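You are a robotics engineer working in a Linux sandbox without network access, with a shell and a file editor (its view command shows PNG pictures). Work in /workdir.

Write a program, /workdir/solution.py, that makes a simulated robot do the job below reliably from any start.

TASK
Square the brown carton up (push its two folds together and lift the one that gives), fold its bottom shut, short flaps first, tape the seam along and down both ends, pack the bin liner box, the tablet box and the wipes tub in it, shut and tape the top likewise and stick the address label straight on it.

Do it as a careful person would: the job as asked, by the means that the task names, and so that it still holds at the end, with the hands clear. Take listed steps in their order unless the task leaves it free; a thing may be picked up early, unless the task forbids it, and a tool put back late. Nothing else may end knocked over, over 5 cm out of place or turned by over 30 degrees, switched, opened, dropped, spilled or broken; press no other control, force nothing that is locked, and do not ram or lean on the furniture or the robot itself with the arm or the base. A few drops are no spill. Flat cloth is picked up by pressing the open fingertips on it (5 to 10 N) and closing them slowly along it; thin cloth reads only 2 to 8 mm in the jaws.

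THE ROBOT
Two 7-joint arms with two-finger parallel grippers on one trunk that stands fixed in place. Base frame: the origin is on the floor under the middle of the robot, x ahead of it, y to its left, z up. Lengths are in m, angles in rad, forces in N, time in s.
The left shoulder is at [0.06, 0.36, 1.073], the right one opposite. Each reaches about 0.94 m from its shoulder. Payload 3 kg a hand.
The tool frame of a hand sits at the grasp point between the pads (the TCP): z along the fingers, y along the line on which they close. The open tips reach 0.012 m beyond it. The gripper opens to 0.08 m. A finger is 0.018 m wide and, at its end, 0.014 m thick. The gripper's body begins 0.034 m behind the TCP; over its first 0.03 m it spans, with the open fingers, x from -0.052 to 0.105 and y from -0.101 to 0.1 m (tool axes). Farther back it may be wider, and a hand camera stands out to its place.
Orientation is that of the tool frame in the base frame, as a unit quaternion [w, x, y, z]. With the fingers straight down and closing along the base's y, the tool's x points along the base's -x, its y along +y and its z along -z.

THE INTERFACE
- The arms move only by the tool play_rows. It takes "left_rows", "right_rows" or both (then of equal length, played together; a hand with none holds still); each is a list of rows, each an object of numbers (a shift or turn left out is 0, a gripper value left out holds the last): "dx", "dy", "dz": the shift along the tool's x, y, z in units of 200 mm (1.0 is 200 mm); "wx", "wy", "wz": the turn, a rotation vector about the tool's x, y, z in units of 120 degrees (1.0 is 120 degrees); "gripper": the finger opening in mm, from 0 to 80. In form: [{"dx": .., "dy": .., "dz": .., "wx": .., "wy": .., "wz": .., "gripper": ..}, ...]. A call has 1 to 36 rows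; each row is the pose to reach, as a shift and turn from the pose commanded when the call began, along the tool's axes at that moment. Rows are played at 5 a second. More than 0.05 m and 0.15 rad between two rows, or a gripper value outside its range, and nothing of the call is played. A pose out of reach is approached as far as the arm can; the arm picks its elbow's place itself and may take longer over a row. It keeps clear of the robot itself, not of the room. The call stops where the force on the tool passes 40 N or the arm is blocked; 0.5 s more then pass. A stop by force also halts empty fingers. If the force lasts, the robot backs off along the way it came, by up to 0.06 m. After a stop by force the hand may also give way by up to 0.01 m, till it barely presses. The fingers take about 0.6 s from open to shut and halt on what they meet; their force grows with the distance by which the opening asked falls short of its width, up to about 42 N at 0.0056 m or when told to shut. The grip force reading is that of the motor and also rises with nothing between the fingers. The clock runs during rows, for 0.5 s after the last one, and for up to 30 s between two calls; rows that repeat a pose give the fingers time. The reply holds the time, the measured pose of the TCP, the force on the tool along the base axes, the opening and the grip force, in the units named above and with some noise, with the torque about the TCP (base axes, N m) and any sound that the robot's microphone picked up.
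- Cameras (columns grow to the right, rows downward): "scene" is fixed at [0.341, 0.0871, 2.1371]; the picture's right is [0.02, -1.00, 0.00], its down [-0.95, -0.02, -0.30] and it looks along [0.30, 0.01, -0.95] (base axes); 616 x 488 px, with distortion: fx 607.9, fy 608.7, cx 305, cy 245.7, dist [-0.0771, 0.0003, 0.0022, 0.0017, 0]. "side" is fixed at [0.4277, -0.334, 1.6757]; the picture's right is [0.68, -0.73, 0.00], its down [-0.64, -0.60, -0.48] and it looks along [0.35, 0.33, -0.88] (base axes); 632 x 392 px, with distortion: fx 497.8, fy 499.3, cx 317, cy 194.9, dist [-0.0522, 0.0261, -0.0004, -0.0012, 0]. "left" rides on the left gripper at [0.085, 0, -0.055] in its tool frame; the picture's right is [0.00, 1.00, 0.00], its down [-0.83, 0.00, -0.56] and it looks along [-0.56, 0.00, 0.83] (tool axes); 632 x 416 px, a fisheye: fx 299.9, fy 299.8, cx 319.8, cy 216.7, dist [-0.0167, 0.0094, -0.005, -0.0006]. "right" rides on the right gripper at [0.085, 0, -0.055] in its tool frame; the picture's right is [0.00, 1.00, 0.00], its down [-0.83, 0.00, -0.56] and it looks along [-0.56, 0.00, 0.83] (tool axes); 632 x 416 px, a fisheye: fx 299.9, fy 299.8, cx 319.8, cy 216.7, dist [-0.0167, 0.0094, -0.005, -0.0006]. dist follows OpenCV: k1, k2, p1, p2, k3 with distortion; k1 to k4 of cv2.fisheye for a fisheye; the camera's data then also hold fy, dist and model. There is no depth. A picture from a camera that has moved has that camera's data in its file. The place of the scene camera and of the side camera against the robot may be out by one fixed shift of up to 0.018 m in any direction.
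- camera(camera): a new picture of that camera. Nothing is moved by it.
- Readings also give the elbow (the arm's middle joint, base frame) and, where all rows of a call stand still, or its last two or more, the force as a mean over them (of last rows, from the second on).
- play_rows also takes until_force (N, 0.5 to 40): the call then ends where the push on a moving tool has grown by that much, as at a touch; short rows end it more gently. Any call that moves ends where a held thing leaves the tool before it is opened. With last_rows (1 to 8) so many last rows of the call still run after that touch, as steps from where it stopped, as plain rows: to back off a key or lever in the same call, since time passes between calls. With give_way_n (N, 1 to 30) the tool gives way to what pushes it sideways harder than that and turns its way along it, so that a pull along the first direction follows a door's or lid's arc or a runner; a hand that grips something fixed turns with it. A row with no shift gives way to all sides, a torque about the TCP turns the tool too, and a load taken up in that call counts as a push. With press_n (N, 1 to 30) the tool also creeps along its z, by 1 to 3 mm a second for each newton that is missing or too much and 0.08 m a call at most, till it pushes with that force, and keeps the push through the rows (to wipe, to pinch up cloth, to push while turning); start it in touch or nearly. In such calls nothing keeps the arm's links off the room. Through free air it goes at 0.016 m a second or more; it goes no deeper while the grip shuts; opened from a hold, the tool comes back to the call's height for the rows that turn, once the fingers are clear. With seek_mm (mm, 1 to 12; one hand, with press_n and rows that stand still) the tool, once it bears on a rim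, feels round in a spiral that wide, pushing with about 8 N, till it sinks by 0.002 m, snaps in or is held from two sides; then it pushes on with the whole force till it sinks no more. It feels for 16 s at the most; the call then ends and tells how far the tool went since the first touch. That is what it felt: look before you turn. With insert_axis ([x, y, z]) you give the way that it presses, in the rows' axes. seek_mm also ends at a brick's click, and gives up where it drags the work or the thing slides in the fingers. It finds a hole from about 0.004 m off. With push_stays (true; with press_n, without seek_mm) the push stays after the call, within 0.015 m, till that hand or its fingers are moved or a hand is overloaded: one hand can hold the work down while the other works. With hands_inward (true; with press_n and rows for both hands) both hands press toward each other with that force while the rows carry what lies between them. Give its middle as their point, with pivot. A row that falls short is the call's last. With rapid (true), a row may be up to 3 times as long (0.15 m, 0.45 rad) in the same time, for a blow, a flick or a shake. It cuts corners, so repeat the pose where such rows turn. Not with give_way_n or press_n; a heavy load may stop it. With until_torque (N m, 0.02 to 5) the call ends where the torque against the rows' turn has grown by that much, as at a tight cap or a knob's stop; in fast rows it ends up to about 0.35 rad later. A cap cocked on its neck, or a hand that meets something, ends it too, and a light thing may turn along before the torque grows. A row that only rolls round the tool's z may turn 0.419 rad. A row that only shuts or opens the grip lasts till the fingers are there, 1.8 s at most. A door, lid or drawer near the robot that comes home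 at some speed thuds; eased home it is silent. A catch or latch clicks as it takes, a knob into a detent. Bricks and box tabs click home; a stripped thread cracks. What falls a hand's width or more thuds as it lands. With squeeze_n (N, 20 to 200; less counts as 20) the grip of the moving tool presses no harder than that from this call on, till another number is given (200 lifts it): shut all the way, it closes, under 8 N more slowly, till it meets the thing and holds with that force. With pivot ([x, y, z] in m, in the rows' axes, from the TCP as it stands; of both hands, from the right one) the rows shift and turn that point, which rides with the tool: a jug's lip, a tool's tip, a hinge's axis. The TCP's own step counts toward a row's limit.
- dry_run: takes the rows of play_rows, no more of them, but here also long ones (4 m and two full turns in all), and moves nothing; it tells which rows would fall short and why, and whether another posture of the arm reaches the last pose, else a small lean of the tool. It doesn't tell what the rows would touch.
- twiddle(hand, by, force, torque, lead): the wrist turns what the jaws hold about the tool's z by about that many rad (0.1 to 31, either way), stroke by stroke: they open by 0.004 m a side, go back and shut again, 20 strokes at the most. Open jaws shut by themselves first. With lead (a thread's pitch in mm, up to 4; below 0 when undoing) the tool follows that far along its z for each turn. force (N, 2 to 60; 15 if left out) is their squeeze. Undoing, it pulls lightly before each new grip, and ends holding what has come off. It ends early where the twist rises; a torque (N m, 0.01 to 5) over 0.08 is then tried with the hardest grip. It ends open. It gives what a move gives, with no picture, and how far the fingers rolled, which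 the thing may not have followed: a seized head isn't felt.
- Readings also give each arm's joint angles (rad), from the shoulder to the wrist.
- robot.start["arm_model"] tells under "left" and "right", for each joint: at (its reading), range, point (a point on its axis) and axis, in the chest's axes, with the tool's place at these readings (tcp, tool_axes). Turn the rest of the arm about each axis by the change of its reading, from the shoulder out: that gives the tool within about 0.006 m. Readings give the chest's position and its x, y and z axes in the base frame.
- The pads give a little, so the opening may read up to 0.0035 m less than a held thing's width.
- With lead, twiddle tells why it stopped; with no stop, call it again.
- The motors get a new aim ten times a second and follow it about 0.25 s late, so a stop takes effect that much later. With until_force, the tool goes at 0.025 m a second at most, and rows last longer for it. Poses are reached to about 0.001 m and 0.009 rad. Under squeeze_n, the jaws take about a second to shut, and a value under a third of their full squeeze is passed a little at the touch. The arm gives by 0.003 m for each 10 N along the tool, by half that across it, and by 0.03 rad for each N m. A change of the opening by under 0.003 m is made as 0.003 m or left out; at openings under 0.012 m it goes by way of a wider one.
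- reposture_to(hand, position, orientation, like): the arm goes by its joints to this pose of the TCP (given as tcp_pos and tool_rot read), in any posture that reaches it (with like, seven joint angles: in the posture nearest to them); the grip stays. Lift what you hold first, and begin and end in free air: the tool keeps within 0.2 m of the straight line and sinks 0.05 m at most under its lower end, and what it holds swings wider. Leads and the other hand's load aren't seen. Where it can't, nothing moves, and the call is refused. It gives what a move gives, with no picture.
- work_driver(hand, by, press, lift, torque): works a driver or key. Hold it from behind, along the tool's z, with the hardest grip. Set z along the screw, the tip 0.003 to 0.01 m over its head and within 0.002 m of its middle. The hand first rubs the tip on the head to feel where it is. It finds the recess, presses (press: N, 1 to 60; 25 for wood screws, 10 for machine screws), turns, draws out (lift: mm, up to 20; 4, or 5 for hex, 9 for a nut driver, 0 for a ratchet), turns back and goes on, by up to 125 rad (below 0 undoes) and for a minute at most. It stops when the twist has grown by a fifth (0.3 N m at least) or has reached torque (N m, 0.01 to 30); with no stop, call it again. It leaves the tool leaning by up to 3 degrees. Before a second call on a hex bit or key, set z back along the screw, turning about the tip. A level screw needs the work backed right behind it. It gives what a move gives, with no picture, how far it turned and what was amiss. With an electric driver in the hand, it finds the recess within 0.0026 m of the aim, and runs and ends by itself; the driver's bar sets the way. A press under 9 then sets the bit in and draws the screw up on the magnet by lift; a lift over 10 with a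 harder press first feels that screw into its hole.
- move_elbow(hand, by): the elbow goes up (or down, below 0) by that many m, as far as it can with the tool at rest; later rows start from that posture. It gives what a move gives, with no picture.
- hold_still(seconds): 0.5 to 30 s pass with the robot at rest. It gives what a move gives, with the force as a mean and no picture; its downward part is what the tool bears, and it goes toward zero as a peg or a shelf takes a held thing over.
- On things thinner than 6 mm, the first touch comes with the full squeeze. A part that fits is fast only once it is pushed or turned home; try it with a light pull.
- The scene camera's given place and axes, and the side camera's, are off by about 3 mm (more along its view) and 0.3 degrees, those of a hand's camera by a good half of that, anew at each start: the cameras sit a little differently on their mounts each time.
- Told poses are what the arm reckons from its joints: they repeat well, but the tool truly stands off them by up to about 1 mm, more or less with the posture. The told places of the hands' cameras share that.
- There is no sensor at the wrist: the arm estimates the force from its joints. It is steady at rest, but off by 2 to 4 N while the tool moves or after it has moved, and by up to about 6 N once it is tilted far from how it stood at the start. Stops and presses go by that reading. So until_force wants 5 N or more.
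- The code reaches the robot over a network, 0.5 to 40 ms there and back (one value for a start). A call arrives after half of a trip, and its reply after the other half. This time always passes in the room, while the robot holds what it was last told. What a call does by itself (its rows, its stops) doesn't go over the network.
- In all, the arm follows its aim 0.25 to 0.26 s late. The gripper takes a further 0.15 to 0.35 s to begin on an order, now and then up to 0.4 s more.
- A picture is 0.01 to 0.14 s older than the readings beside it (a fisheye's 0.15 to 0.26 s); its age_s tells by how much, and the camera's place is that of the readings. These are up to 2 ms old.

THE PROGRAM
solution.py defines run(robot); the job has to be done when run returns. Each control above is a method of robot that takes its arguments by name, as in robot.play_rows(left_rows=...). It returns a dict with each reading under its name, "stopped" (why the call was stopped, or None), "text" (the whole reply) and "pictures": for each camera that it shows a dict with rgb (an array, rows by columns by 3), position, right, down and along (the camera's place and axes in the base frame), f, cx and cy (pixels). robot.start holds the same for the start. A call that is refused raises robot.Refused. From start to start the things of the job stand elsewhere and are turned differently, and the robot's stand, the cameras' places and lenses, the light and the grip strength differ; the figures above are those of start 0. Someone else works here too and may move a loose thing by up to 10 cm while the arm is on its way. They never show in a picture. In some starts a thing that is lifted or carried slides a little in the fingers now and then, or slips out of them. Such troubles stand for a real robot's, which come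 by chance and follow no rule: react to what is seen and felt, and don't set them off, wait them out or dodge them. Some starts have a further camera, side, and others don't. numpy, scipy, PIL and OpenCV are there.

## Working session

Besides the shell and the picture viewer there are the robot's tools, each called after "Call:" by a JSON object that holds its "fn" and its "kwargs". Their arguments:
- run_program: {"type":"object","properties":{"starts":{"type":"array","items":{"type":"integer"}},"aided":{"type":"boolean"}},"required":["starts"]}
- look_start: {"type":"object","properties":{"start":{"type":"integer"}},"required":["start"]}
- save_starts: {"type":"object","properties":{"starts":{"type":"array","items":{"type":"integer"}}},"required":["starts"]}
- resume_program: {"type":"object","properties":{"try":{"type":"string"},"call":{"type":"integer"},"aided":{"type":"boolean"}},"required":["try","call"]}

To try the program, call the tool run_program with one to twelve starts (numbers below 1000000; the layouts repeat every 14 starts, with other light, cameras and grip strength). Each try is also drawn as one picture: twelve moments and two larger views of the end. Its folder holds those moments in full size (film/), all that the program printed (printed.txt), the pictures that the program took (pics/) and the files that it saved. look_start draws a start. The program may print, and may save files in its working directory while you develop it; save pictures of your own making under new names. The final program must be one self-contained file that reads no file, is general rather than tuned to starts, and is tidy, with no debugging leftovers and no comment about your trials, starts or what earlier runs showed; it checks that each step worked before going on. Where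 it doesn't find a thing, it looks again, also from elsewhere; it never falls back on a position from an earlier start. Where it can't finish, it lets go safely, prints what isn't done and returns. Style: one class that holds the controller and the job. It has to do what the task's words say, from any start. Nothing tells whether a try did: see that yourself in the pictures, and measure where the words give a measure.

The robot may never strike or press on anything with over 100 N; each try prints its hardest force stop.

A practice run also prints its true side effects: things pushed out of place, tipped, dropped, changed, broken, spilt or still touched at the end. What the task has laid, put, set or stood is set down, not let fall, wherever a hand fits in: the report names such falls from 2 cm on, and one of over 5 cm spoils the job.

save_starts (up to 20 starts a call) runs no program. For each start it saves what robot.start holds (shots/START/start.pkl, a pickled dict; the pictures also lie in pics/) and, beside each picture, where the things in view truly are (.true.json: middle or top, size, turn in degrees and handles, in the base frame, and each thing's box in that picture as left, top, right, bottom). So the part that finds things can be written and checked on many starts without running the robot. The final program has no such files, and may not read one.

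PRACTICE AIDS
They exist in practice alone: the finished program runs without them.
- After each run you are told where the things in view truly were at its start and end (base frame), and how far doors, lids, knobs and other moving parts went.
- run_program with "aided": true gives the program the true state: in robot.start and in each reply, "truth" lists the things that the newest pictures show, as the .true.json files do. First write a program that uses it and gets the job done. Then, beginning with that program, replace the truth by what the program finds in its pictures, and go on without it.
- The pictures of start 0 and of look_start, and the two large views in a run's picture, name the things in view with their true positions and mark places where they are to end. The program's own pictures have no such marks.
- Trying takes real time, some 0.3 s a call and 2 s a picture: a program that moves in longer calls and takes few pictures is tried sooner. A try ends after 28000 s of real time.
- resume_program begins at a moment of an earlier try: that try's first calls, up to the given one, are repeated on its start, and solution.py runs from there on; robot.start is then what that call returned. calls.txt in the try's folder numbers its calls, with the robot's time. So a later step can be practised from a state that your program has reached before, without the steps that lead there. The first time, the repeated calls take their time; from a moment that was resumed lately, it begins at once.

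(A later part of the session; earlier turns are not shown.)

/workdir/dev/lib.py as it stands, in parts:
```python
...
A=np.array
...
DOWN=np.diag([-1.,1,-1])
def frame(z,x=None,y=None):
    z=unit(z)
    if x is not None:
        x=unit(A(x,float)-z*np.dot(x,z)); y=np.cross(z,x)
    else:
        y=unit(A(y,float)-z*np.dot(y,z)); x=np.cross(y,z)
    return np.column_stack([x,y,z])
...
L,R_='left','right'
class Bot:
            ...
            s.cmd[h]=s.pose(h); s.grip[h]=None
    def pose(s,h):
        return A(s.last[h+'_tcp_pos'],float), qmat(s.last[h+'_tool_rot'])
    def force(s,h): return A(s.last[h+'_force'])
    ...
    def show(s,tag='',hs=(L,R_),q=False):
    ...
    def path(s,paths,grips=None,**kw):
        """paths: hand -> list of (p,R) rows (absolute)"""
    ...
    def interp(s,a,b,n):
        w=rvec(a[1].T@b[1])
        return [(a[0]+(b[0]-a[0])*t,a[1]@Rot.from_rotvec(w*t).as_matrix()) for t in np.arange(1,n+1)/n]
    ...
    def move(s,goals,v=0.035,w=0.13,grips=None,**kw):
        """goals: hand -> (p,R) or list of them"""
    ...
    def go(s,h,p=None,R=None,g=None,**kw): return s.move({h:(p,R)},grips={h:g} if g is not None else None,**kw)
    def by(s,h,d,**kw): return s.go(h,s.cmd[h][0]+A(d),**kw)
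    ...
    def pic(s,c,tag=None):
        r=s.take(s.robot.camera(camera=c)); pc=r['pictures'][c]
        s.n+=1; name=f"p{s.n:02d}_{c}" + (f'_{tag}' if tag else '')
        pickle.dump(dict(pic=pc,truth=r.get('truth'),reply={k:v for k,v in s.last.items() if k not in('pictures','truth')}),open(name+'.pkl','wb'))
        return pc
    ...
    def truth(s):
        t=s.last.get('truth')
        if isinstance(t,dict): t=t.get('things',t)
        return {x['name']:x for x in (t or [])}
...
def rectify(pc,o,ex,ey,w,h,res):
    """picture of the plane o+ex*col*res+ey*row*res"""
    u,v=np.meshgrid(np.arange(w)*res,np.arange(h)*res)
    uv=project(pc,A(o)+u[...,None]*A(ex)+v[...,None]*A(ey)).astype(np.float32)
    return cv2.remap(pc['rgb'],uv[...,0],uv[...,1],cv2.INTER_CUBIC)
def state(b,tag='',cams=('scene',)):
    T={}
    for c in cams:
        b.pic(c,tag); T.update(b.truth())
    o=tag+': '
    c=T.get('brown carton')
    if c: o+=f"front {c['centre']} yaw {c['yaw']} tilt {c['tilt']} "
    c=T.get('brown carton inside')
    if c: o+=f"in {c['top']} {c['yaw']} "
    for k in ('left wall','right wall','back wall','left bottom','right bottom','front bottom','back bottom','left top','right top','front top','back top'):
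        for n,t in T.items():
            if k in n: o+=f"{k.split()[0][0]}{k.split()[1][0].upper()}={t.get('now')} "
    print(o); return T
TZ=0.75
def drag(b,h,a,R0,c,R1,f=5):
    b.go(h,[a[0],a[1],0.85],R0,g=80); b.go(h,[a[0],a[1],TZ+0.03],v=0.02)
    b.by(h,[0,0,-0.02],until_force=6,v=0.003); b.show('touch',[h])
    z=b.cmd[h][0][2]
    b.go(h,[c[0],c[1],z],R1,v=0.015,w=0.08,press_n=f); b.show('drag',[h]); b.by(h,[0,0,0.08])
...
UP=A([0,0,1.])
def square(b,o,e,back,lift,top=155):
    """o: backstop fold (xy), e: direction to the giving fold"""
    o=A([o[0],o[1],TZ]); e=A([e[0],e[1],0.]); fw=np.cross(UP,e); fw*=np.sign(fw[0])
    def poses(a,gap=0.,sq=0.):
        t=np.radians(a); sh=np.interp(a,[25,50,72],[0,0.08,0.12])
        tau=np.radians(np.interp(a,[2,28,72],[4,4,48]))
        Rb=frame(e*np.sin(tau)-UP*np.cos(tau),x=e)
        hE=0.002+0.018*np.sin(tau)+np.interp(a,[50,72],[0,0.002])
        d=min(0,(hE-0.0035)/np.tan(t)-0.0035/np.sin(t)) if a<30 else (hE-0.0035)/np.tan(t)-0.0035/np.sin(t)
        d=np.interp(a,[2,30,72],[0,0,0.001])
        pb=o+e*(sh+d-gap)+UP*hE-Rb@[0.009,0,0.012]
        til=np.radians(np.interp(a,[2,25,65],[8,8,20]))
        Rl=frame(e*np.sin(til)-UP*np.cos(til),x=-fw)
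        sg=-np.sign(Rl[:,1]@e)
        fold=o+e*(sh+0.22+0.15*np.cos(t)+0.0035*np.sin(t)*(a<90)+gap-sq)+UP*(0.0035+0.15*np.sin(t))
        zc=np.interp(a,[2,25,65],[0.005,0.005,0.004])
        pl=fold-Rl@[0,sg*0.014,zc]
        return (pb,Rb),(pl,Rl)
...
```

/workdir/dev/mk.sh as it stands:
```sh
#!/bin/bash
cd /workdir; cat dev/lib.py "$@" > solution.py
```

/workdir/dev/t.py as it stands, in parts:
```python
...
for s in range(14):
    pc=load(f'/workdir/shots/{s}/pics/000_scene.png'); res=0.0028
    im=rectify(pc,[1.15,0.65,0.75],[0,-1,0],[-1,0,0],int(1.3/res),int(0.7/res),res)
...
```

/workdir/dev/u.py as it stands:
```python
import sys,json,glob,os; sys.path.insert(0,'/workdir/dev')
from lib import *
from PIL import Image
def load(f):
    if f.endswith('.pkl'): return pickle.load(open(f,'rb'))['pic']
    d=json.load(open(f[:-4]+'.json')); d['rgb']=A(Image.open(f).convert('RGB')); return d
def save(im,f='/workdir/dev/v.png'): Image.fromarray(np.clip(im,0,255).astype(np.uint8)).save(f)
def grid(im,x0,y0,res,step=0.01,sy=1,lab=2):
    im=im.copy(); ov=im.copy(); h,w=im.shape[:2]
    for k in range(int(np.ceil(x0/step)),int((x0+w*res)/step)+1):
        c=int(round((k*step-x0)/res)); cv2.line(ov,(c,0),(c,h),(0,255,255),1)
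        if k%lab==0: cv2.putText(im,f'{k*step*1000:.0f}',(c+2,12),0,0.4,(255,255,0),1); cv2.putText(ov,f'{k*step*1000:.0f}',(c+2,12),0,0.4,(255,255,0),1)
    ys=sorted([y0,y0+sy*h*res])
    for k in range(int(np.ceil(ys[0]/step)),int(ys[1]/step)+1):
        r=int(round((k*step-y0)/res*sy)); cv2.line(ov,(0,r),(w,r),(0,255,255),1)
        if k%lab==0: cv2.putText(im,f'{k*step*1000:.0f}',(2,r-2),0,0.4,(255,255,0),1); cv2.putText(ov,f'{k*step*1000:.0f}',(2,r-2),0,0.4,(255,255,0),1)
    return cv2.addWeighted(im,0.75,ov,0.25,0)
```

```bash
cd /workdir; cat > dev/top.py <<'E'
from u import *
ims=[]
for s in range(14):
    pc=load(f'/workdir/shots/{s}/pics/000_scene.png')
    res=0.0022
    im=rectify(pc,[1.02,0.55,0.765],[0,-1,0],[-1,0,0],int(1.2/res),int(0.58/res),res).copy()
    for y in np.arange(-0.6,0.55,0.1):
        c=int((0.55-y)/res); cv2.line(im,(c,0),(c,8),(0,255,255),1); cv2.line(im,(c,im.shape[0]-8),(c,im.shape[0]),(0,255,255),1)
        cv2.putText(im,f'{y*100:.0f}',(c-8,20),0,0.33,(255,255,0),1)
    for x in np.arange(0.5,1.0,0.1):
        r=int((1.02-x)/res); cv2.line(im,(0,r),(8,r),(0,255,255),1); cv2.putText(im,f'{x*100:.0f}',(9,r+3),0,0.33,(255,255,0),1)
    cv2.putText(im,str(s),(500,250),0,0.7,(0,255,0),2)
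    ims.append(im)
ims.append(ims[0]*0)
save(np.vstack([np.hstack(ims[i:i+3]) for i in range(0,15,3)]))
E
cd dev; python3 top.py; pip list 2>/dev/null | head -40
```

```text
(no output)
```

View /workdir/dev/v.png

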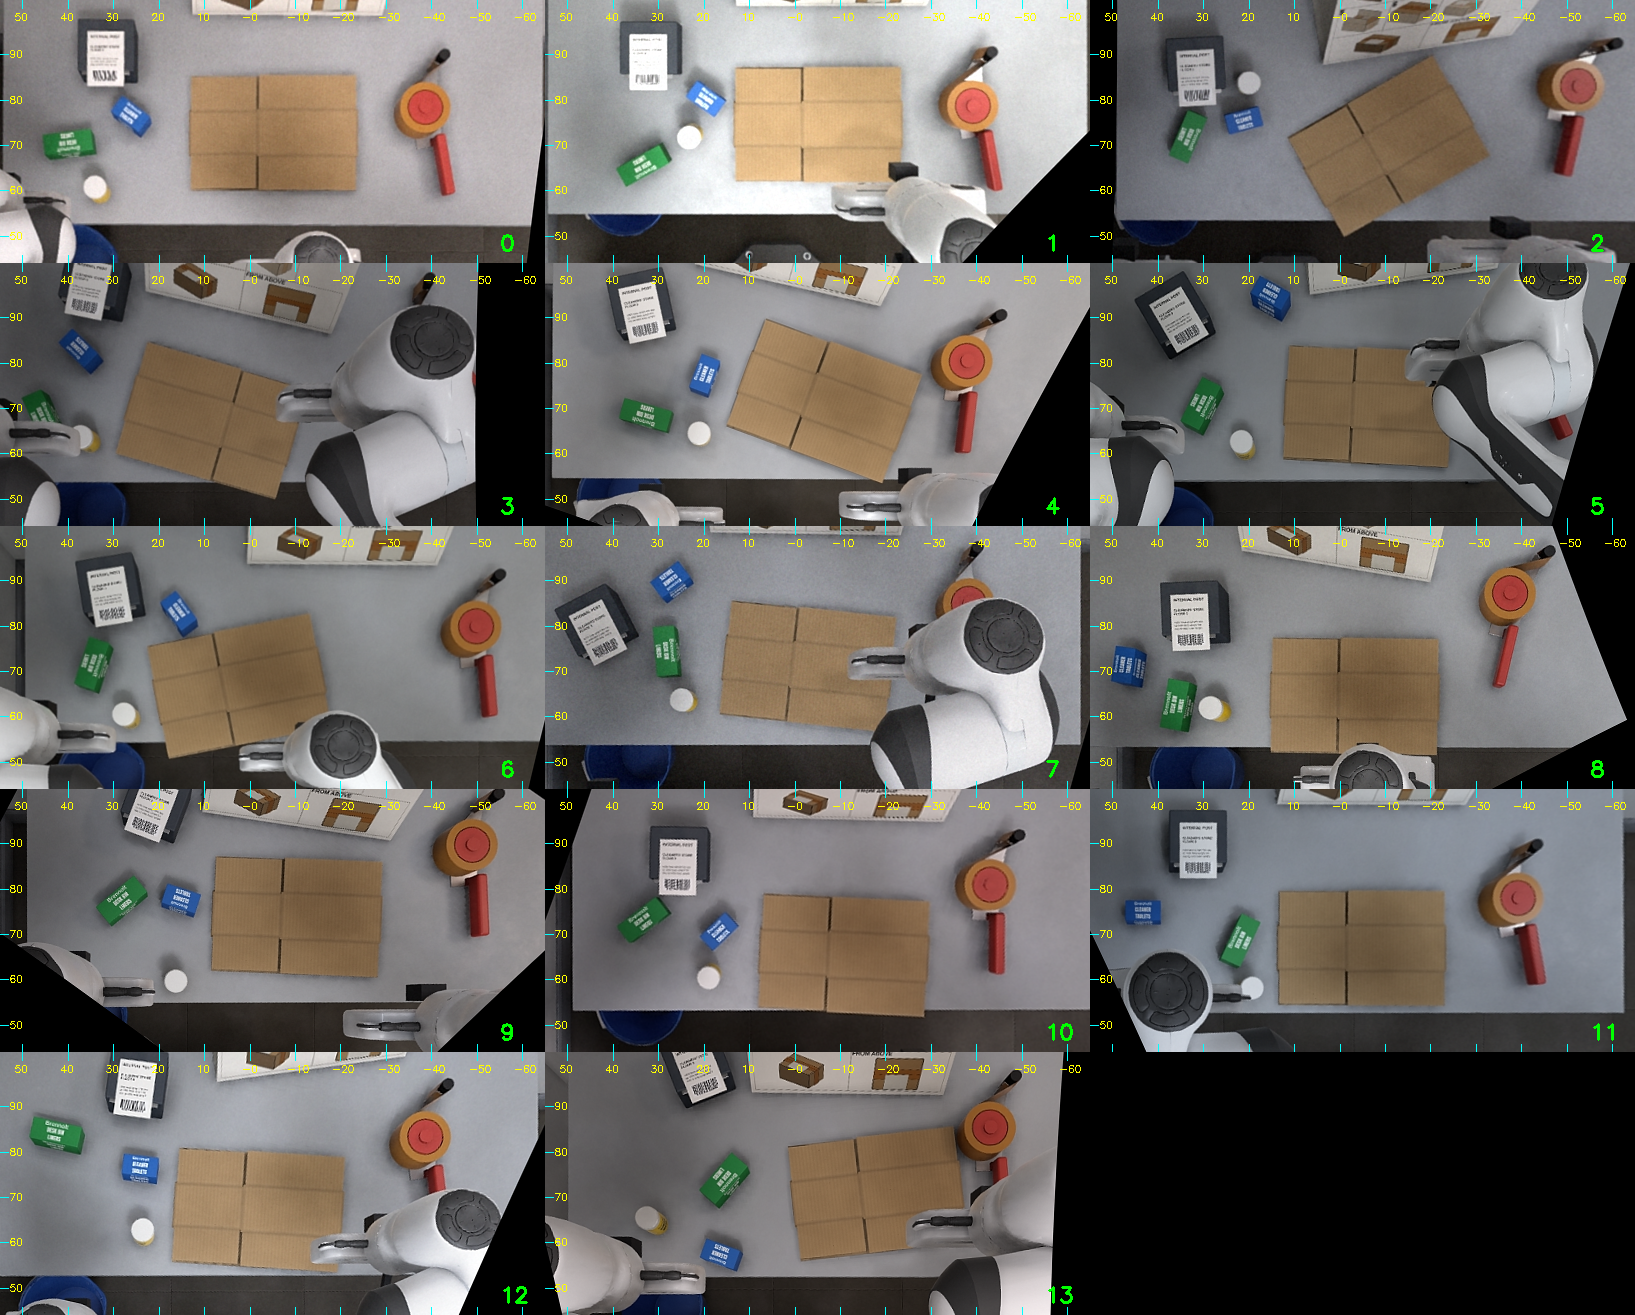

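```bash
cd /workdir; python3 - <<'E'
s=open('dev/lib.py').read()
s=s[:s.index('def square(')]
s=s.replace("    def pose(s,h):","    def sync(s,*hs):\n        for h in hs or (L,R_): s.cmd[h]=s.pose(h)\n    def pose(s,h):")
s+='''
def square(b,o,e,back,lift,top=152,dbg=True):
    """o: backstop fold (xy), e: direction to the giving fold"""
    o=A([o[0],o[1],TZ]); e=A([e[0],e[1],0.]); fw=np.cross(UP,e); fw*=np.sign(fw[0])
    def poses(a,gb=0.,gl=0.,rad=0.):
        t=np.radians(a); sh=np.interp(a,[25,50,75],[0,0.06,0.10])
        tau=np.radians(np.interp(a,[2,28,75],[4,4,48]))
        Rb=frame(e*np.sin(tau)-UP*np.cos(tau),x=e)
        hE=0.003+0.018*np.sin(tau)
        d=np.interp(a,[2,30,75],[0,0,0.0])
        pb=o+e*(sh+d-gb)+UP*hE-Rb@[0.009,0,0.012]
        til=np.radians(np.interp(a,[2,12,30],[6,6,11]))
        Rl=frame(-e*np.sin(til)-UP*np.cos(til),x=-fw)
        sg=np.sign(Rl[:,1]@e)
        r=0.15-rad
        fold=o+e*(sh+0.22+r*np.cos(t)+0.0035*np.sin(t)*(a<90)+gl)+UP*(0.007+r*np.sin(t)+0.0015*(a<30))
        pl=fold-Rl@[0,sg*0.04,0.012-0.08*np.tan(til)]
        return (pb,Rb),(pl,Rl)
    def play(ps,**kw): return b.path({back:[p[0] for p in ps],lift:[p[1] for p in ps]},**kw)
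    pb,pl=poses(2,0.008,0.008)
    b.move({back:(pb[0]+UP*0.12,pb[1]),lift:(pl[0]+UP*0.12,pl[1])},grips={back:0,lift:80})
    b.move({back:(pb[0]+UP*0.02,pb[1]),lift:(pl[0]+UP*0.02,pl[1])},v=0.025); b.sync()
    b.move({back:pb,lift:pl},v=0.01); b.show('down')
    f0=b.force(lift)-b.force(back); g=0.0
    for i in range(8):
        play([poses(2,g,g)]*2); b.show(f'sq{g:.4f}')
        f=(b.force(lift)-b.force(back)-f0)@e/2
        if f>7: break
        g-=np.clip((9-f)*0.0003,0.001,0.003)
    def at(a): return poses(a,g,g*np.interp(a,[20,70],[1,0]),np.interp(a,[20,70,100,130],[0,0.003,0.003,0.0]))
    a0=2
    for a1 in (10,20,45,75):
        play([at(a) for a in np.linspace(a0,a1,int((a1-a0)/3)+3)]); b.show(f'a{a1}'); state(b,f'a{a1}'); a0=a1
    return at
'''
open('dev/lib.py','w').write(s)
E
cat > dev/e1.py <<'E'
def run(robot):
    b=Bot(robot)
    drag(b,R_,[0.74,-0.05],DOWN,[0.64,-0.07],DOWN)
    T=state(b,'dragged')
    c=A(T['brown carton']['centre'])
    at=square(b,c+[0,0.11,0],[0,-1],L,R_)
    b.go(L,b.cmd[L][0]+[0,0.05,0.15]); b.show('Lup'); b.go(L,[0.5,0.35,1.05],DOWN); state(b,'75')
    a0=75
    for a1 in (90,110,130,152,120,100,88):
        b.path({R_:[at(a)[1] for a in np.linspace(a0,a1,int(abs(a1-a0)/3)+2)]}); b.show(f'a{a1}',[R_]); state(b,f'a{a1}'); a0=a1
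    b.by(R_,[0,-0.02,0.04]); b.by(R_,[-0.1,-0.1,0.05]); state(b,'end',('scene','side'))
E
dev/mk.sh dev/e1.py
```

```text
(no output)
```

Call:
{"fn": "run_program", "kwargs": {"starts": [0], "aided": true}}

```text
start 0: the program ran to its end; ended at 49 s after 41 calls; force stops 1, the hardest at 40 N; side effects: none; picture: runs/014_start0/film.png
truly, at the start (base frame, m): brown carton middle [0.74, 0.025, 0.752], turned -90.0 degrees; bin liner box middle [0.708, 0.396, 0.772], turned 97.0 degrees; brown carton inside top [0.695, 0.025, 0.828], turned -90.0 degrees; tablet box middle [0.768, 0.261, 0.775], turned -127.0 degrees; wipes tub middle [0.607, 0.333, 0.785], turned 42.0 degrees; address label middle [0.875, 0.31, 0.825], turned -90.0 degrees; brown carton back bottom flap middle [0.651, -0.125, 0.761], turned to 0.0 degrees (shut 90.0, open 0.0); brown carton front bottom flap middle [0.651, 0.025, 0.752], turned to 0.0 degrees (shut 90.0, open 0.0); brown carton left bottom flap middle [0.655, 0.06, 0.758], turned to 0.0 degrees (shut 90.0, open 0.0)
truly, at the end (base frame, m): brown carton middle [0.654, -0.087, 0.752], turned -86.0 degrees; bin liner box middle [0.708, 0.396, 0.772], turned 97.0 degrees; brown carton inside top [0.609, -0.089, 0.828], turned -86.0 degrees; tablet box middle [0.768, 0.261, 0.775], turned -127.0 degrees; wipes tub middle [0.607, 0.333, 0.785], turned 42.0 degrees; address label middle [0.875, 0.31, 0.825], turned -90.0 degrees; brown carton back bottom flap middle [0.575, -0.242, 0.761], turned to 0.4 degrees (shut 90.0, open 0.0); brown carton back wall middle [0.663, -0.236, 0.761], turned to 178.0 degrees (shut 90.0, open 0.0); brown carton front bottom flap middle [0.565, -0.092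, 0.752], turned to 0.0 degrees (shut 90.0, open 0.0); brown carton back top flap middle [0.752, -0.231, 0.761], turned to 0.2 degrees (shut 90.0, open 0.0); red tape gun middle [0.752, -0.399, 0.779], turned 1.0 degrees; brown carton left bottom flap middle [0.567, -0.057, 0.758], turned to 0.1 degrees (shut 90.0, open 0.0); brown carton left wall middle [0.652, -0.052, 0.758], turned to 2.0 degrees (shut 90.0, open 0.0); brown carton front top flap middle [0.743, -0.081, 0.752], turned to 0.0 degrees (shut 90.0, open 0.0); brown carton left top flap middle [0.737, -0.046, 0.758], turned to 0.1 degrees (shut 90.0, open 0.0)
truly, parts that move: brown carton back bottom flap turns from 90 (shut) to 0 (open) degrees: 0 at the start, 0 to 0.4 on the way, 0.4 at the end; brown carton front bottom flap turns from 90 (shut) to 0 (open) degrees: 0 at the start, -0.1 to 0.1 on the way, 0 at the end; brown carton left bottom flap turns from 90 (shut) to 0 (open) degrees: 0 at the start, 0 to 0.1 on the way, 0.1 at the end; brown carton back wall turns from 90 (shut) to 0 (open) degrees: 178 at the start, 178 to 178 on the way, 178 at the end; brown carton left wall turns from 90 (shut) to 0 (open) degrees: 2 at the start, 2 to 2 on the way, 2 at the end; brown carton back top flap turns from 90 (shut) to 0 (open) degrees: 0 at the start, 0 to 0.3 on the way, 0.2 at the end; brown carton front top flap turns from 90 (shut) to 0 (open) degrees: 0 at the start, 0 to 0 on the way, 0 at the end; brown carton left top flap turns from 90 (shut) to 0 (open) degrees: 0 at the start, 0 to 0.1 on the way, 0.1 at the end
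=23 |l [650 107 764] e[0.0 0.0 0.0] F[-0.7 -0.1 0.2] w6.1 |r [650 -226 857] e[0.0 0.0 0.0] F[-0.6 0.1 -0.1] w80.0
   >> stopped in row 11 (left hand): the force on the tool passed its limit at 40 N (the readings are from after the
a45: front [0.651, -0.015, 0.752] yaw -90.0 tilt 0 in [0.607, -0.015, 0.829] -90.0 lW=2.0 bW=178.0 lB=0.1 fB=-0.1 bB=0.4 lT=0.1 fT=0.0 bT=0.3 
a75 t=26 |l [648 29 768] e[0.5 0.1 0.7] F[-2.8 3.3 5.0] w0.0 |r [648 -204 904] e[-0.2 -0.0 0.4] F[-0.9 0.0 -0.8] w80.0
a75: front [0.654, -0.087, 0.752] yaw -87.0 tilt 0 in [0.61, -0.089, 0.828] -87.0 lW=2.0 bW=178.0 lB=0.1 fB=0.0 bB=0.4 lT=0.1 fT=0.0 bT=0.2 
Lup t=28 |l [648 80 918] e[0.3 0.6 -0.0] F[-0.5 0.0 0.0] w0.0 |r [648 -204 904] e[-0.2 -0.0 0.4] F[-1.6 -0.2 -1.0] w80.0
75: front [0.654, -0.087, 0.752] yaw -86.0 tilt 0 in [0.609, -0.089, 0.828] -86.0 lW=2.0 bW=178.0 lB=0.1 fB=0.0 bB=0.4 lT=0.1 fT=0.0 bT=0.2 
a90 t=33 |r [649 -162 908] e[0.9 -0.1 0.3] F[-1.4 -0.7 0.0] w80.0
a90: front [0.654, -0.087, 0.752] yaw -86.0 tilt 0 in [0.609, -0.089, 0.828] -86.0 lW=2.0 bW=178.0 lB=0.1 fB=0.0 bB=0.4 lT=0.1 fT=0.0 bT=0.2 
a110 t=35 |r [649 -111 900] e[0.7 0.3 -0.0] F[-1.0 -0.5 -0.9] w80.0
a110: front [0.654, -0.087, 0.752] yaw -86.0 tilt 0 in [0.609, -0.089, 0.828] -86.0 lW=2.0 bW=178.0 lB=0.1 fB=0.0 bB=0.4 lT=0.1 fT=0.0 bT=0.2 
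a130 t=38 |r [648 -66 876] e[0.1 -0.3 -0.1] F[-0.4 0.1 0.8] w80.0
a130: front [0.654, -0.087, 0.752] yaw -86.0 tilt 0 in [0.609, -0.089, 0.828] -86.0 lW=2.0 bW=178.0 lB=0.1 fB=0.0 bB=0.4 lT=0.1 fT=0.0 bT=0.2 
a152 t=40 |r [648 -29 832] e[0.1 0.3 0.6] F[-0.1 -0.2 -0.7] w80.0
a152: front [0.654, -0.087, 0.752] yaw -86.0 tilt 0 in [0.609, -0.089, 0.828] -86.0 lW=2.0 bW=178.0 lB=0.1 fB=0.0 bB=0.4 lT=0.1 fT=0.0 bT=0.2 
a120 t=43 |r [648 -88 891] e[0.3 0.1 0.4] F[-1.2 -0.6 -0.7] w80.0
a120: front [0.654, -0.087, 0.752] yaw -86.0 tilt 0 in [0.609, -0.089, 0.828] -86.0 lW=2.0 bW=178.0 lB=0.1 fB=0.0 bB=0.4 lT=0.1 fT=0.0 bT=0.2 
a100 t=45 |r [648 -136 907] e[0.2 0.1 0.7] F[-0.6 0.5 -0.5] w80.0
a100: front [0.654, -0.087, 0.752] yaw -86.0 tilt 0 in [0.609, -0.089, 0.828] -86.0 lW=2.0 bW=178.0 lB=0.1 fB=0.0 bB=0.4 lT=0.1 fT=0.0 bT=0.2 
a88 t=47 |r [648 -171 908] e[0.3 -0.4 0.3] F[0.3 -0.1 0.2] w80.0
a88: front [0.654, -0.087, 0.752] yaw -86.0 tilt 0 in [0.609, -0.089, 0.828] -86.0 lW=2.0 bW=178.0 lB=0.1 fB=0.0 bB=0.4 lT=0.1 fT=0.0 bT=0.2 
end: front [0.654, -0.087, 0.752] yaw -86.0 tilt 0 in [0.609, -0.089, 0.828] -86.0 lW=2.0 bW=178.0 lB=0.1 fB=0.0 bB=0.4 lT=0.1 fT=0.0 bT=0.2
```

```bash
cd /workdir; head -20 runs/014_start0/printed.txt | cut -c1-220; cat runs/014_start0/calls.txt | head -20 | tr '\n' ';'; cat runs/005_start0/printed.txt | cut -c1-250 | tail -20
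```

```text
touch t=6 |r [740 -50 775] e[0.0 0.0 0.0] F[-0.8 -0.8 0.4] w80.0
   >> stopped in row 4 (right hand): the force on the tool changed by as much as was asked; the commanded pose now l
drag t=8 |r [641 -69 775] e[0.0 0.0 0.0] F[1.6 0.0 4.8] w80.0
dragged: front [0.648, 0.008, 0.752] yaw -90.0 tilt 0 in [0.604, 0.008, 0.828] -90.0 lW=2.0 bW=178.0 lB=0.0 fB=0.1 bB=0.0 lT=0.0 fT=0.0 bT=0.0 
down t=14 |l [648 136 764] e[0.2 0.4 -1.6] F[-0.3 -0.3 1.8] w0.0 |r [648 -220 770] e[-0.1 0.1 -1.0] F[0.2 0.4 0.8] w80.0
sq0.0000 t=15 |l [648 129 764] e[-0.1 1.0 -1.7] F[0.6 -1.0 0.5] w0.0 |r [648 -213 771] e[-0.2 -0.6 -0.9] F[0.0 -0.4 0.5] w80.0
sq-0.0027 t=16 |l [648 128 764] e[0.2 3.3 -2.1] F[0.2 4.9 0.7] w0.0 |r [648 -212 770] e[-0.2 -2.5 -1.0] F[-0.5 -5.2 0.7] w80.0
sq-0.0038 t=17 |l [649 128 764] e[0.6 3.8 -1.8] F[-0.1 6.5 0.1] w0.0 |r [649 -212 770] e[0.8 -3.6 -1.1] F[-0.6 -8.1 0.6] w80.0
a10 t=19 |l [649 128 764] e[0.8 4.3 -1.9] F[-0.2 7.8 -0.4] w0.0 |r [649 -211 790] e[0.7 -4.1 -1.9] F[-0.6 -9.1 -0.8] w80.0
a10: front [0.649, 0.009, 0.758] yaw -90.0 tilt 3 in [0.604, 0.014, 0.834] -90.0 lW=2.0 bW=178.0 lB=0.0 fB=0.1 bB=0.0 lT=0.0 fT=0.0 bT=0.0 
a20 t=20 |l [648 131 764] e[0.3 6.7 -2.0] F[0.5 11.6 0.3] w0.0 |r [648 -207 814] e[0.5 -6.2 -1.5] F[0.3 -12.3 0.1] w80.0
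a20: front [0.649, 0.012, 0.765] yaw -90.0 tilt 7 in [0.604, 0.021, 0.841] -90.0 lW=2.0 bW=178.0 lB=0.0 fB=0.1 bB=0.0 lT=0.0 fT=0.0 bT=0.0 
a45 t=23 |l [650 107 764] e[0.0 0.0 0.0] F[-0.7 -0.1 0.2] w6.1 |r [650 -226 857] e[0.0 0.0 0.0] F[-0.6 0.1 -0.1] w80.0
   >> stopped in row 11 (left hand): the force on the tool passed its limit at 40 N (the readings are from after the
a45: front [0.651, -0.015, 0.752] yaw -90.0 tilt 0 in [0.607, -0.015, 0.829] -90.0 lW=2.0 bW=178.0 lB=0.1 fB=-0.1 bB=0.4 lT=0.1 fT=0.0 bT=0.3 
a75 t=26 |l [648 29 768] e[0.5 0.1 0.7] F[-2.8 3.3 5.0] w0.0 |r [648 -204 904] e[-0.2 -0.0 0.4] F[-0.9 0.0 -0.8] w80.0
a75: front [0.654, -0.087, 0.752] yaw -87.0 tilt 0 in [0.61, -0.089, 0.828] -87.0 lW=2.0 bW=178.0 lB=0.1 fB=0.0 bB=0.4 lT=0.1 fT=0.0 bT=0.2 
Lup t=28 |l [648 80 918] e[0.3 0.6 -0.0] F[-0.5 0.0 0.0] w0.0 |r [648 -204 904] e[-0.2 -0.0 0.4] F[-1.6 -0.2 -1.0] w80.0
75: front [0.654, -0.087, 0.752] yaw -86.0 tilt 0 in [0.609, -0.089, 0.828] -86.0 lW=2.0 bW=178.0 lB=0.1 fB=0.0 bB=0.4 lT=0.1 fT=0.0 bT=0.2 
a90 t=33 |r [649 -162 908] e[0.9 -0.1 0.3] F[-1.4 -0.7 0.0] w80.0
1 3.0 s play_rows;2 4.3 s play_rows;3 5.7 s play_rows;4 7.6 s play_rows;5 8.7 s play_rows;6 8.7 s camera;7 12.0 s play_rows;8 13.3 s play_rows;9 14.4 s play_rows;10 15.3 s play_rows;11 16.3 s play_rows;12 17.2 s play_rows;13 18.7 s play_rows;14 18.7 s camera;15 20.5 s play_rows;16 20.5 s camera;17 23.1 s play_rows;18 23.1 s camera;19 26.2 s play_rows;20 26.2 s camera;touch t=5.7 r p=[ 0.7399 -0.0502  0.7748] err=[0. 0. 0.] F=[-0.8 -0.8  0.4] T=[ 0.11 -0.05  0.12] w=0.0800 q=[ 0.4   1.02  0.04  1.25 -0.05  0.87  0.45] st=stopped in row 4 (right hand): the force on the tool changed by as much as was asked; the comm
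   >> stopped in row 4 (right hand): the force on the tool changed by as much as was asked; the commanded pose now lies on the row's line, as far along as the tool got
drag t=7.6 r p=[ 0.661  -0.0991  0.7747] err=[0. 0. 0.] F=[1.3 0.9 5.2] T=[-0.08  0.05  0.04] w=0.0800 q=[ 0.37  0.76  0.04  1.77 -0.05  0.62  0.44] st=None
dragged: front [0.668, -0.02, 0.752] yaw -90.0 tilt 0 in [0.623, -0.02, 0.828] -90.0 bW=178.0 lB=0.0 fB=0.1 bB=0.0 bT=0.0 
[ 0.668 -0.02   0.752]
over t=14.4 l p=[0.6679 0.1197 0.8996] err=[-0.1 -0.3 -0.4] F=[-0.8  1.7  0.7] T=[-0.04  0.11  0.11] w=0.0000 q=[0.02 0.53 0.25 1.89 0.97 0.8  1.06] st=None
over t=14.4 r p=[ 0.6669 -0.3114  0.8957] err=[-1.1 -1.4 -4.3] F=[-0.5  0.2  0.6] T=[-0.1  -0.14  0.05] w=0.0000 q=[ 0.1   0.42 -0.1   1.97  0.55  0.83  1.2 ] st=None
down t=16.4 l p=[0.6694 0.1149 0.7804] err=[0. 0. 0.] F=[ 0.  -0.3  0.2] T=[0.16 0.02 0.09] w=0.0000 q=[0.02 0.79 0.27 1.8  1.03 0.69 0.9 ] st=stopped in row 7 (right hand): the force on the tool passed its limit at 40 N (the readings are from after 
down t=16.4 r p=[ 0.6671 -0.3063  0.7768] err=[0. 0. 0.] F=[0.  1.  0.1] T=[-0.05 -0.16  0.1 ] w=0.0025 q=[ 0.07  0.67 -0.03  1.93  0.65  0.64  1.07] st=stopped in row 7 (right hand): the force on the tool passed its limit at 40 N (the readings are f
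   >> stops so far: 1, the hardest at 40 N
   >> stopped in row 7 (right hand): the force on the tool passed its limit at 40 N (the readings are from after the stop); the commanded pose is now the measured one
push t=18.8 l p=[0.668  0.1019 0.7685] err=[0. 0. 0.] F=[-0.9  1.6  1.9] T=[0.09 0.17 0.  ] w=0.0000 q=[0.04 0.83 0.28 1.77 1.04 0.66 0.9 ] st=stopped in row 8 (left hand): the force on the tool changed by as much as was asked; the commanded pose now
push t=18.8 r p=[ 0.667  -0.2872  0.7665] err=[0. 0. 0.] F=[-0.3 -1.7  0.5] T=[ 0.22 -0.14  0.14] w=0.0000 q=[ 0.09  0.69 -0.02  1.92  0.66  0.62  1.09] st=stopped in row 8 (left hand): the force on the tool changed by as much as was asked; the comma
   >> stops so far: 1, the hardest at 40 N
   >> stopped in row 8 (left hand): the force on the tool changed by as much as was asked; the commanded pose now lies on the row's line, as far along as the tool got
push: front [0.668, -0.015, 0.752] yaw -90.0 tilt 0 in [0.624, -0.015, 0.829] -90.0 lW=2.0 bW=178.0 lB=0.0 fB=0.1 bB=0.0 lT=0.0 fT=0.0 bT=0.0 
```

```bash
cd /workdir; cat > dev/e1.py <<'E'
def cs(b):
    b.pic('scene'); T=b.truth(); c=T.get('brown carton'); w=T.get('brown carton left wall',{}).get('now'); w2=T.get('brown carton back wall',{}).get('now')
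    return c,(w if w is not None else (180-w2 if w2 is not None else None))
def trial(b,tl,tr,hl,hr,Fs,lifts=(0.004,0.012,0.03)):
    c,_=cs(b); c=A(c['centre']) if c else b.c; b.c=c
    e=A([0,-1.,0]); o=A([c[0],c[1]+0.11,TZ])
    def hand(sg,tau,h,pt):
        t=np.radians(tau); R=frame(sg*e*np.sin(t)-UP*np.cos(t),x=sg*e)
        low=0.012*np.cos(t)+0.009*abs(np.sin(t))
        p=pt+UP*(h+low); tip=p+R@[0.009,0,0.012]
        # shift so that the face meets the fold at height 5 mm
        zc=(0.004 if sg>0 else 0.009)+TZ
        if tip[2]>zc+0.003: adv=((tip-p)@e*sg)-(tip[2]-zc-0.003)/np.tan(t)
        else: adv=(tip-p)@e*sg-max(0,(zc-tip[2])*np.tan(t))*(1 if tau>0 else 1)
        return p-sg*e*adv,R
    pl,Rl=hand(1,tl,hl,o); pr,Rr=hand(-1,tr,hr,o+e*0.37)
    b.sync(); b.move({L:(pl-e*0.008+UP*0.03,Rl),R_:(pr+e*0.008+UP*0.03,Rr)},grips={L:0,R_:0},v=0.02); b.sync()
    b.move({L:(pl-e*0.008,Rl),R_:(pr+e*0.008,Rr)},v=0.01)
    f0=b.force(R_)-b.force(L); out=f'tl{tl} tr{tr} hl{hl} hr{hr} ez {1000*(b.pose(L)[0]-b.cmd[L][0])[2]:.1f} {1000*(b.pose(R_)[0]-b.cmd[R_][0])[2]:.1f}: '
    def F(): return (b.force(R_)-b.force(L)-f0)@e/2
    g=0
    def to(g,z=0): b.move({L:(pl+e*g,Rl),R_:(pr-e*g+UP*z,Rr)},v=0.004)
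    to(0); w=2
    for Ft in Fs:
        for i in range(6):
            if F()>Ft-1.5 or g>0.016: break
            g+=np.clip((Ft-F())*0.00035,0.001,0.004); to(g)
        c,w=cs(b); out+=f"F{F():.0f} g{g*1000:.0f} w{w} t{c and c['tilt']} | "
        if w and w>6: break
    if not w or w<=6:
        for z in lifts:
            to(g,z); c,w=cs(b); out+=f"z{z*1000:.0f} F{F():.0f} w{w} t{c and c['tilt']} | "
            if w and w>6: break
    print(out)
    to(g*0.5); to(-0.008); b.move({L:(pl-e*0.008+UP*0.03,Rl),R_:(pr+e*0.008+UP*0.03,Rr)})
def run(robot):
    b=Bot(robot); b.c=A([0.648,0.008,0.752])
    b.move({h:(b.cmd[h][0]+UP*0.05,None) for h in (L,R_)})
    trial(b,0,0,0.0015,0.0025,(10,20,28))
    trial(b,4,-5,0.001,0.0025,(10,20,28))
    trial(b,45,20,0.002,0.002,(10,20))
    trial(b,45,0,0.002,0.0025,(10,20))
    trial(b,10,0,0.001,0.0025,(10,20))
E
dev/mk.sh dev/e1.py
```

```text
(no output)
```

Call:
{"fn": "resume_program", "kwargs": {"try": "014_start0", "call": 8, "aided": true}}

```text
start 0: the program ran to its end; ended at 92 s after 104 calls; force stops 0; side effects: none; picture: runs/015_start0/film.png
truly, at the start (base frame, m): brown carton middle [0.74, 0.025, 0.752], turned -90.0 degrees; bin liner box middle [0.708, 0.396, 0.772], turned 97.0 degrees; brown carton inside top [0.695, 0.025, 0.828], turned -90.0 degrees; tablet box middle [0.768, 0.261, 0.775], turned -127.0 degrees; wipes tub middle [0.607, 0.333, 0.785], turned 42.0 degrees; address label middle [0.875, 0.31, 0.825], turned -90.0 degrees; brown carton back bottom flap middle [0.651, -0.125, 0.761], turned to 0.0 degrees (shut 90.0, open 0.0); brown carton front bottom flap middle [0.651, 0.025, 0.752], turned to 0.0 degrees (shut 90.0, open 0.0); brown carton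 left bottom flap middle [0.655, 0.06, 0.758], turned to 0.0 degrees (shut 90.0, open 0.0)
truly, at the end (base frame, m): brown carton middle [0.649, 0.012, 0.752], turned -90.0 degrees; bin liner box middle [0.708, 0.396, 0.772], turned 97.0 degrees; brown carton inside top [0.604, 0.012, 0.828], turned -90.0 degrees; tablet box middle [0.768, 0.261, 0.775], turned -127.0 degrees; wipes tub middle [0.607, 0.333, 0.785], turned 42.0 degrees; address label middle [0.875, 0.31, 0.825], turned -90.0 degrees; brown carton left wall middle [0.649, 0.047, 0.758], turned to 2.0 degrees (shut 90.0, open 0.0); brown carton back wall middle [0.648, -0.138, 0.761], turned to 178.0 degrees (shut 90.0, open 0.0); brown carton left bottom flap middle [0.564, 0.047, 0.758], turned to 0.0 degrees (shut 90.0, open 0.0); brown carton left top flap middle [0.734, 0.047, 0.758], turned to 0.0 degrees (shut 90.0, open 0.0); brown carton back top flap middle [0.737, -0.138, 0.761], turned to 0.0 degrees (shut 90.0, open 0.0); brown carton back bottom flap middle [0.56, -0.138, 0.761], turned to 0.0 degrees (shut 90.0, open 0.0); brown carton front bottom flap middle [0.56, 0.012, 0.752], turned to 0.1 degrees (shut 90.0, open 0.0); brown carton front top flap middle [0.738, 0.012, 0.752], turned to 0.0 degrees (shut 90.0, open 0.0); red tape gun middle [0.749, -0.386, 0.779], turned 10.0 degrees; label feeder middle [0.901, 0.31, 0.787], turned -90.0 degrees
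truly, parts that move: brown carton back bottom flap turns from 90 (shut) to 0 (open) degrees: 0 at the start, 0 to 0 on the way, 0 at the end; brown carton front bottom flap turns from 90 (shut) to 0 (open) degrees: 0 at the start, 0 to 0.1 on the way, 0.1 at the end; brown carton left bottom flap turns from 90 (shut) to 0 (open) degrees: 0 at the start, 0 to 0 on the way, 0 at the end; brown carton back wall turns from 90 (shut) to 0 (open) degrees: 178 at the start, 173.5 to 178 on the way, 178 at the end; brown carton left wall turns from 90 (shut) to 0 (open) degrees: 2 at the start, 2 to 6.5 on the way, 2 at the end; brown carton back top flap turns from 90 (shut) to 0 (open) degrees: 0 at the start, 0 to 0 on the way, 0 at the end; brown carton front top flap turns from 90 (shut) to 0 (open) degrees: 0 at the start, 0 to 0 on the way, 0 at the end; brown carton left top flap turns from 90 (shut) to 0 (open) degrees: 0 at the start, 0 to 0 on the way, 0 at the end
tl0 tr0 hl0.0015 hr0.0025 ez -0.1 0.1: F10 g5 w2.0 t0 | F19 g10 w2.0 t0 | F28 g15 w2.0 t0 | z4 F28 w3.1 t0 | z12 F28 w6.5 t0 | 
tl4 tr-5 hl0.001 hr0.0025 ez 0.0 -0.0: F9 g4 w2.0 t0 | F19 g9 w2.0 t0 | F27 g13 w2.0 t0 | z4 F28 w2.9 t0 | z12 F26 w6.3 t0 | 
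tl45 tr20 hl0.002 hr0.002 ez -0.2 0.1: F9 g6 w2.0 t0 | F19 g12 w2.0 t0 | z4 F19 w2.0 t1 | z12 F18 w2.0 t2 | z30 F17 w2.1 t5 | 
tl45 tr0 hl0.002 hr0.0025 ez 0.1 0.3: F9 g5 w2.0 t0 | F19 g12 w2.0 t0 | z4 F19 w2.0 t0 | z12 F18 w2.0 t2 | z30 F17 w2.0 t5 | 
tl10 tr0 hl0.001 hr0.0025 ez 0.0 0.0: F9 g4 w2.0 t0 | F19 g11 w2.0 t0 | z4 F19 w2.0 t1 | z12 F20 w2.0 t2 | z30 F19 w2.1 t5 |
```

```bash
cd /workdir
python3 - <<'E'
s=open('dev/lib.py').read()
s=s.replace("""        if f>7: break
        g-=np.clip((9-f)*0.0003,0.001,0.003)""","""        if f>28: break
        g-=np.clip((30-f)*0.00045,0.001,0.008)""")
s=s.replace("def at(a): return poses(a,g,g*np.interp(a,[20,70],[1,0]),np.interp(a,[20,70,100,130],[0,0.003,0.003,0.0]))",
"""g0=g+f*0.0005
    def at(a):
        k=np.interp(a,[6,18,40,70],[f,10,7,3])*0.0005
        return poses(a,g0-k,g0-k*np.interp(a,[20,70],[1,0]),np.interp(a,[20,70,100,130],[0,0.003,0.003,0.0]))""")
s=s.replace("for a1 in (10,20,45,75):","for a1 in (6,20,45,75):")
s=s.replace("tau=np.radians(np.interp(a,[2,28,75],[4,4,48]))","tau=np.radians(np.interp(a,[2,28,75],[2,2,48]))").replace("hE=0.003+0.018*np.sin(tau)","hE=0.002+0.018*np.sin(tau)")
s=s.replace("0.012-0.08*np.tan(til)]\n","0.012-0.08*np.tan(til)]\n")
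s=s.replace("b.move({back:(pb[0]+UP*0.02,pb[1]),lift:(pl[0]+UP*0.02,pl[1])},v=0.025); b.sync()","b.move({back:(pb[0]+UP*0.02,pb[1]),lift:(pl[0]+UP*0.02,pl[1])},v=0.025); play([(b.cmd[back],b.cmd[lift])]*2); b.sync()")
open('dev/lib.py','w').write(s)
E
cat > dev/e1.py <<'E'
def run(robot):
    b=Bot(robot)
    c=A([0.648,0.008,0.752])
    at=square(b,c+[0,0.11,0],[0,-1],L,R_)
    b.go(L,b.cmd[L][0]+[0,0.05,0.15]); b.show('Lup'); b.go(L,[0.5,0.35,1.05],DOWN); state(b,'75')
    a0=75
    for a1 in (90,110,130,152,120,100,88):
        b.path({R_:[at(a)[1] for a in np.linspace(a0,a1,int(abs(a1-a0)/3)+2)]}); b.show(f'a{a1}',[R_]); state(b,f'a{a1}'); a0=a1
    b.by(R_,[0,-0.02,0.04]); b.by(R_,[-0.1,-0.1,0.05]); state(b,'end',('scene','side'))
E
python3 - <<'E'
s=open('/workdir/dev/lib.py').read()
a=s.index('def state('); z=s.index('TZ=0.75')
s=s[:a]+'''def state(b,tag='',cams=('scene',)):
    T={}
    for c in cams:
        b.pic(c,tag); T.update(b.truth())
    o='   '
    c=T.get('brown carton')
    if c: o+=f"front {c['centre']} {c['yaw']} t{c['tilt']} "
    for k in ('left wall','back wall','left bottom','right bottom','front bottom','back bottom','left top','right top','front top','back top'):
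        for n,t in T.items():
            if k in n and abs(t.get('now',0))>0.5: o+=f"{k.split()[0][0]}{k.split()[1][0].upper()}={t.get('now')} "
    print(o); return T
'''+s[z:]
open('/workdir/dev/lib.py','w').write(s)
E
dev/mk.sh dev/e1.py
```

```text
(no output)
```

Call:
{"fn": "resume_program", "kwargs": {"try": "014_start0", "call": 8, "aided": true}}

```text
start 0: the program ran to its end; ended at 50 s after 36 calls; force stops 2, the hardest at 40 N; side effects: none; picture: runs/016_start0/film.png
truly, at the start (base frame, m): brown carton middle [0.74, 0.025, 0.752], turned -90.0 degrees; bin liner box middle [0.708, 0.396, 0.772], turned 97.0 degrees; brown carton inside top [0.695, 0.025, 0.828], turned -90.0 degrees; tablet box middle [0.768, 0.261, 0.775], turned -127.0 degrees; wipes tub middle [0.607, 0.333, 0.785], turned 42.0 degrees; address label middle [0.875, 0.31, 0.825], turned -90.0 degrees; brown carton back bottom flap middle [0.651, -0.125, 0.761], turned to 0.0 degrees (shut 90.0, open 0.0); brown carton front bottom flap middle [0.651, 0.025, 0.752], turned to 0.0 degrees (shut 90.0, open 0.0); brown carton left bottom flap middle [0.655, 0.06, 0.758], turned to 0.0 degrees (shut 90.0, open 0.0)
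truly, at the end (base frame, m): bin liner box middle [0.708, 0.396, 0.772], turned 97.0 degrees; brown carton inside top [0.607, -0.012, 0.828], turned -90.0 degrees; tablet box middle [0.768, 0.261, 0.775], turned -127.0 degrees; wipes tub middle [0.607, 0.333, 0.785], turned 42.0 degrees; address label middle [0.875, 0.31, 0.825], turned -90.0 degrees; brown carton back bottom flap middle [0.562, -0.162, 0.761], turned to 0.2 degrees (shut 90.0, open 0.0); brown carton back wall middle [0.651, -0.162, 0.761], turned to 178.0 degrees (shut 90.0, open 0.0); red tape gun middle [0.749, -0.386, 0.779], turned 10.0 degrees; brown carton back top flap middle [0.74, -0.163, 0.761], turned to 0.5 degrees (shut 90.0, open 0.0); brown carton front bottom flap middle [0.563, -0.012, 0.752], turned to 0.8 degrees (shut 90.0, open 0.0); brown carton left bottom flap middle [0.567, 0.023, 0.759], turned to -0.8 degrees (shut 90.0, open 0.0); brown carton left wall middle [0.652, 0.023, 0.758], turned to 2.0 degrees (shut 90.0, open 0.0); brown carton front top flap middle [0.741, -0.013, 0.752], turned to 0.1 degrees (shut 90.0, open 0.0); brown carton left top flap middle [0.737, 0.022, 0.758], turned to 0.3 degrees (shut 90.0, open 0.0)
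truly, parts that move: brown carton back bottom flap turns from 90 (shut) to 0 (open) degrees: 0 at the start, 0 to 0.2 on the way, 0.2 at the end; brown carton front bottom flap turns from 90 (shut) to 0 (open) degrees: 0 at the start, 0 to 0.8 on the way, 0.8 at the end; brown carton left bottom flap turns from 90 (shut) to 0 (open) degrees: 0 at the start, -0.8 to 0 on the way, -0.8 at the end; brown carton back wall turns from 90 (shut) to 0 (open) degrees: 178 at the start, 177.9 to 178 on the way, 178 at the end; brown carton left wall turns from 90 (shut) to 0 (open) degrees: 2 at the start, 2 to 2.1 on the way, 2 at the end; brown carton back top flap turns from 90 (shut) to 0 (open) degrees: 0 at the start, 0 to 0.5 on the way, 0.5 at the end; brown carton left top flap turns from 90 (shut) to 0 (open) degrees: 0 at the start, 0 to 0.3 on the way, 0.3 at the end; brown carton front top flap turns from 90 (shut) to 0 (open) degrees: 0 at the start, 0 to 0.1 on the way, 0.1 at the end
down t=18 |l [648 136 764] e[-0.5 0.1 -0.2] F[0.3 -0.2 1.2] w0.0 |r [648 -220 771] e[-0.5 0.6 -0.4] F[0.3 -0.9 0.0] w80.0
sq0.0000 t=19 |l [648 127 764] e[-0.1 -0.0 -0.8] F[-0.2 2.5 0.6] w0.0 |r [648 -213 771] e[-0.5 -0.1 -0.6] F[0.0 -4.3 -0.4] w80.0
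sq-0.0080 t=20 |l [649 127 764] e[1.4 7.9 -0.6] F[-0.1 16.7 2.3] w0.0 |r [648 -212 771] e[0.5 -7.9 -0.7] F[-0.2 -17.9 0.2] w80.2
sq-0.0139 t=20 |l [650 127 764] e[1.8 13.9 -0.5] F[-1.3 28.3 4.7] w0.0 |r [649 -212 771] e[1.1 -13.3 -0.2] F[-0.2 -29.2 0.3] w80.2
a6 t=22 |l [650 127 764] e[1.8 13.8 -0.6] F[-1.2 28.2 5.1] w0.0 |r [648 -212 781] e[0.5 -13.6 -0.5] F[-0.2 -27.8 -0.3] w80.2
   lW=2.0 bW=178.0 
a20 t=24 |l [649 129 764] e[1.0 6.4 -0.7] F[-0.1 15.4 2.2] w0.0 |r [649 -208 817] e[1.1 -7.7 1.3] F[-0.9 -17.2 0.5] w80.2
   lW=2.0 bW=178.0 
a45 t=26 |l [651 106 764] e[0.0 0.0 0.0] F[-0.5 1.3 0.5] w1.5 |r [650 -227 860] e[0.0 0.0 0.0] F[-0.8 -1.1 -1.2] w80.0
   >> stopped in row 11 (left hand): the force on the tool passed its limit at 40 N (the readings are from after the
   lW=2.0 bW=178.0 
a75 t=27 |l [652 104 765] e[0.0 0.0 0.0] F[-0.7 3.4 0.0] w0.0 |r [651 -229 864] e[0.0 0.0 0.0] F[-1.5 -2.1 -0.5] w80.0
   >> stopped in row 2 (left hand): the force on the tool passed its limit at 40 N (the readings are from after the 
   lW=2.1 bW=177.9 
Lup t=29 |l [651 154 914] e[-1.0 0.3 -0.7] F[-0.6 -0.5 0.1] w0.0 |r [650 -228 864] e[-0.4 0.4 0.2] F[-1.0 0.0 -1.5] w80.0
   lW=2.0 bW=178.0 lB=-0.8 fB=0.8 
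a90 t=34 |r [648 -163 909] e[0.3 -0.3 0.7] F[0.3 -0.7 -0.3] w80.0
   lW=2.0 bW=178.0 lB=-0.8 fB=0.8 
a110 t=36 |r [648 -112 901] e[-0.4 -0.7 0.9] F[0.3 -0.8 -0.4] w80.0
   lW=2.0 bW=178.0 lB=-0.8 fB=0.8 
a130 t=39 |r [648 -66 878] e[0.1 0.4 1.4] F[-0.8 -1.6 -0.4] w80.0
   lW=2.0 bW=178.0 lB=-0.8 fB=0.8 
a152 t=41 |r [648 -30 833] e[-0.2 -0.1 1.0] F[-0.3 -1.0 -0.5] w80.0
   lW=2.0 bW=178.0 lB=-0.8 fB=0.8 
a120 t=44 |r [648 -88 891] e[-0.2 0.3 0.5] F[0.0 0.1 -0.3] w80.0
   lW=2.0 bW=178.0 lB=-0.8 fB=0.8 
a100 t=46 |r [648 -137 907] e[-0.3 -0.2 1.4] F[-0.1 -0.1 -0.7] w80.0
   lW=2.0 bW=178.0 lB=-0.8 fB=0.8 
a88 t=48 |r [648 -172 908] e[-0.5 -0.8 -0.1] F[-1.0 0.6 -0.6] w80.0
   lW=2.0 bW=178.0 lB=-0.8 fB=0.8 
   lW=2.0 bW=178.0 lB=-0.8 fB=0.8
```

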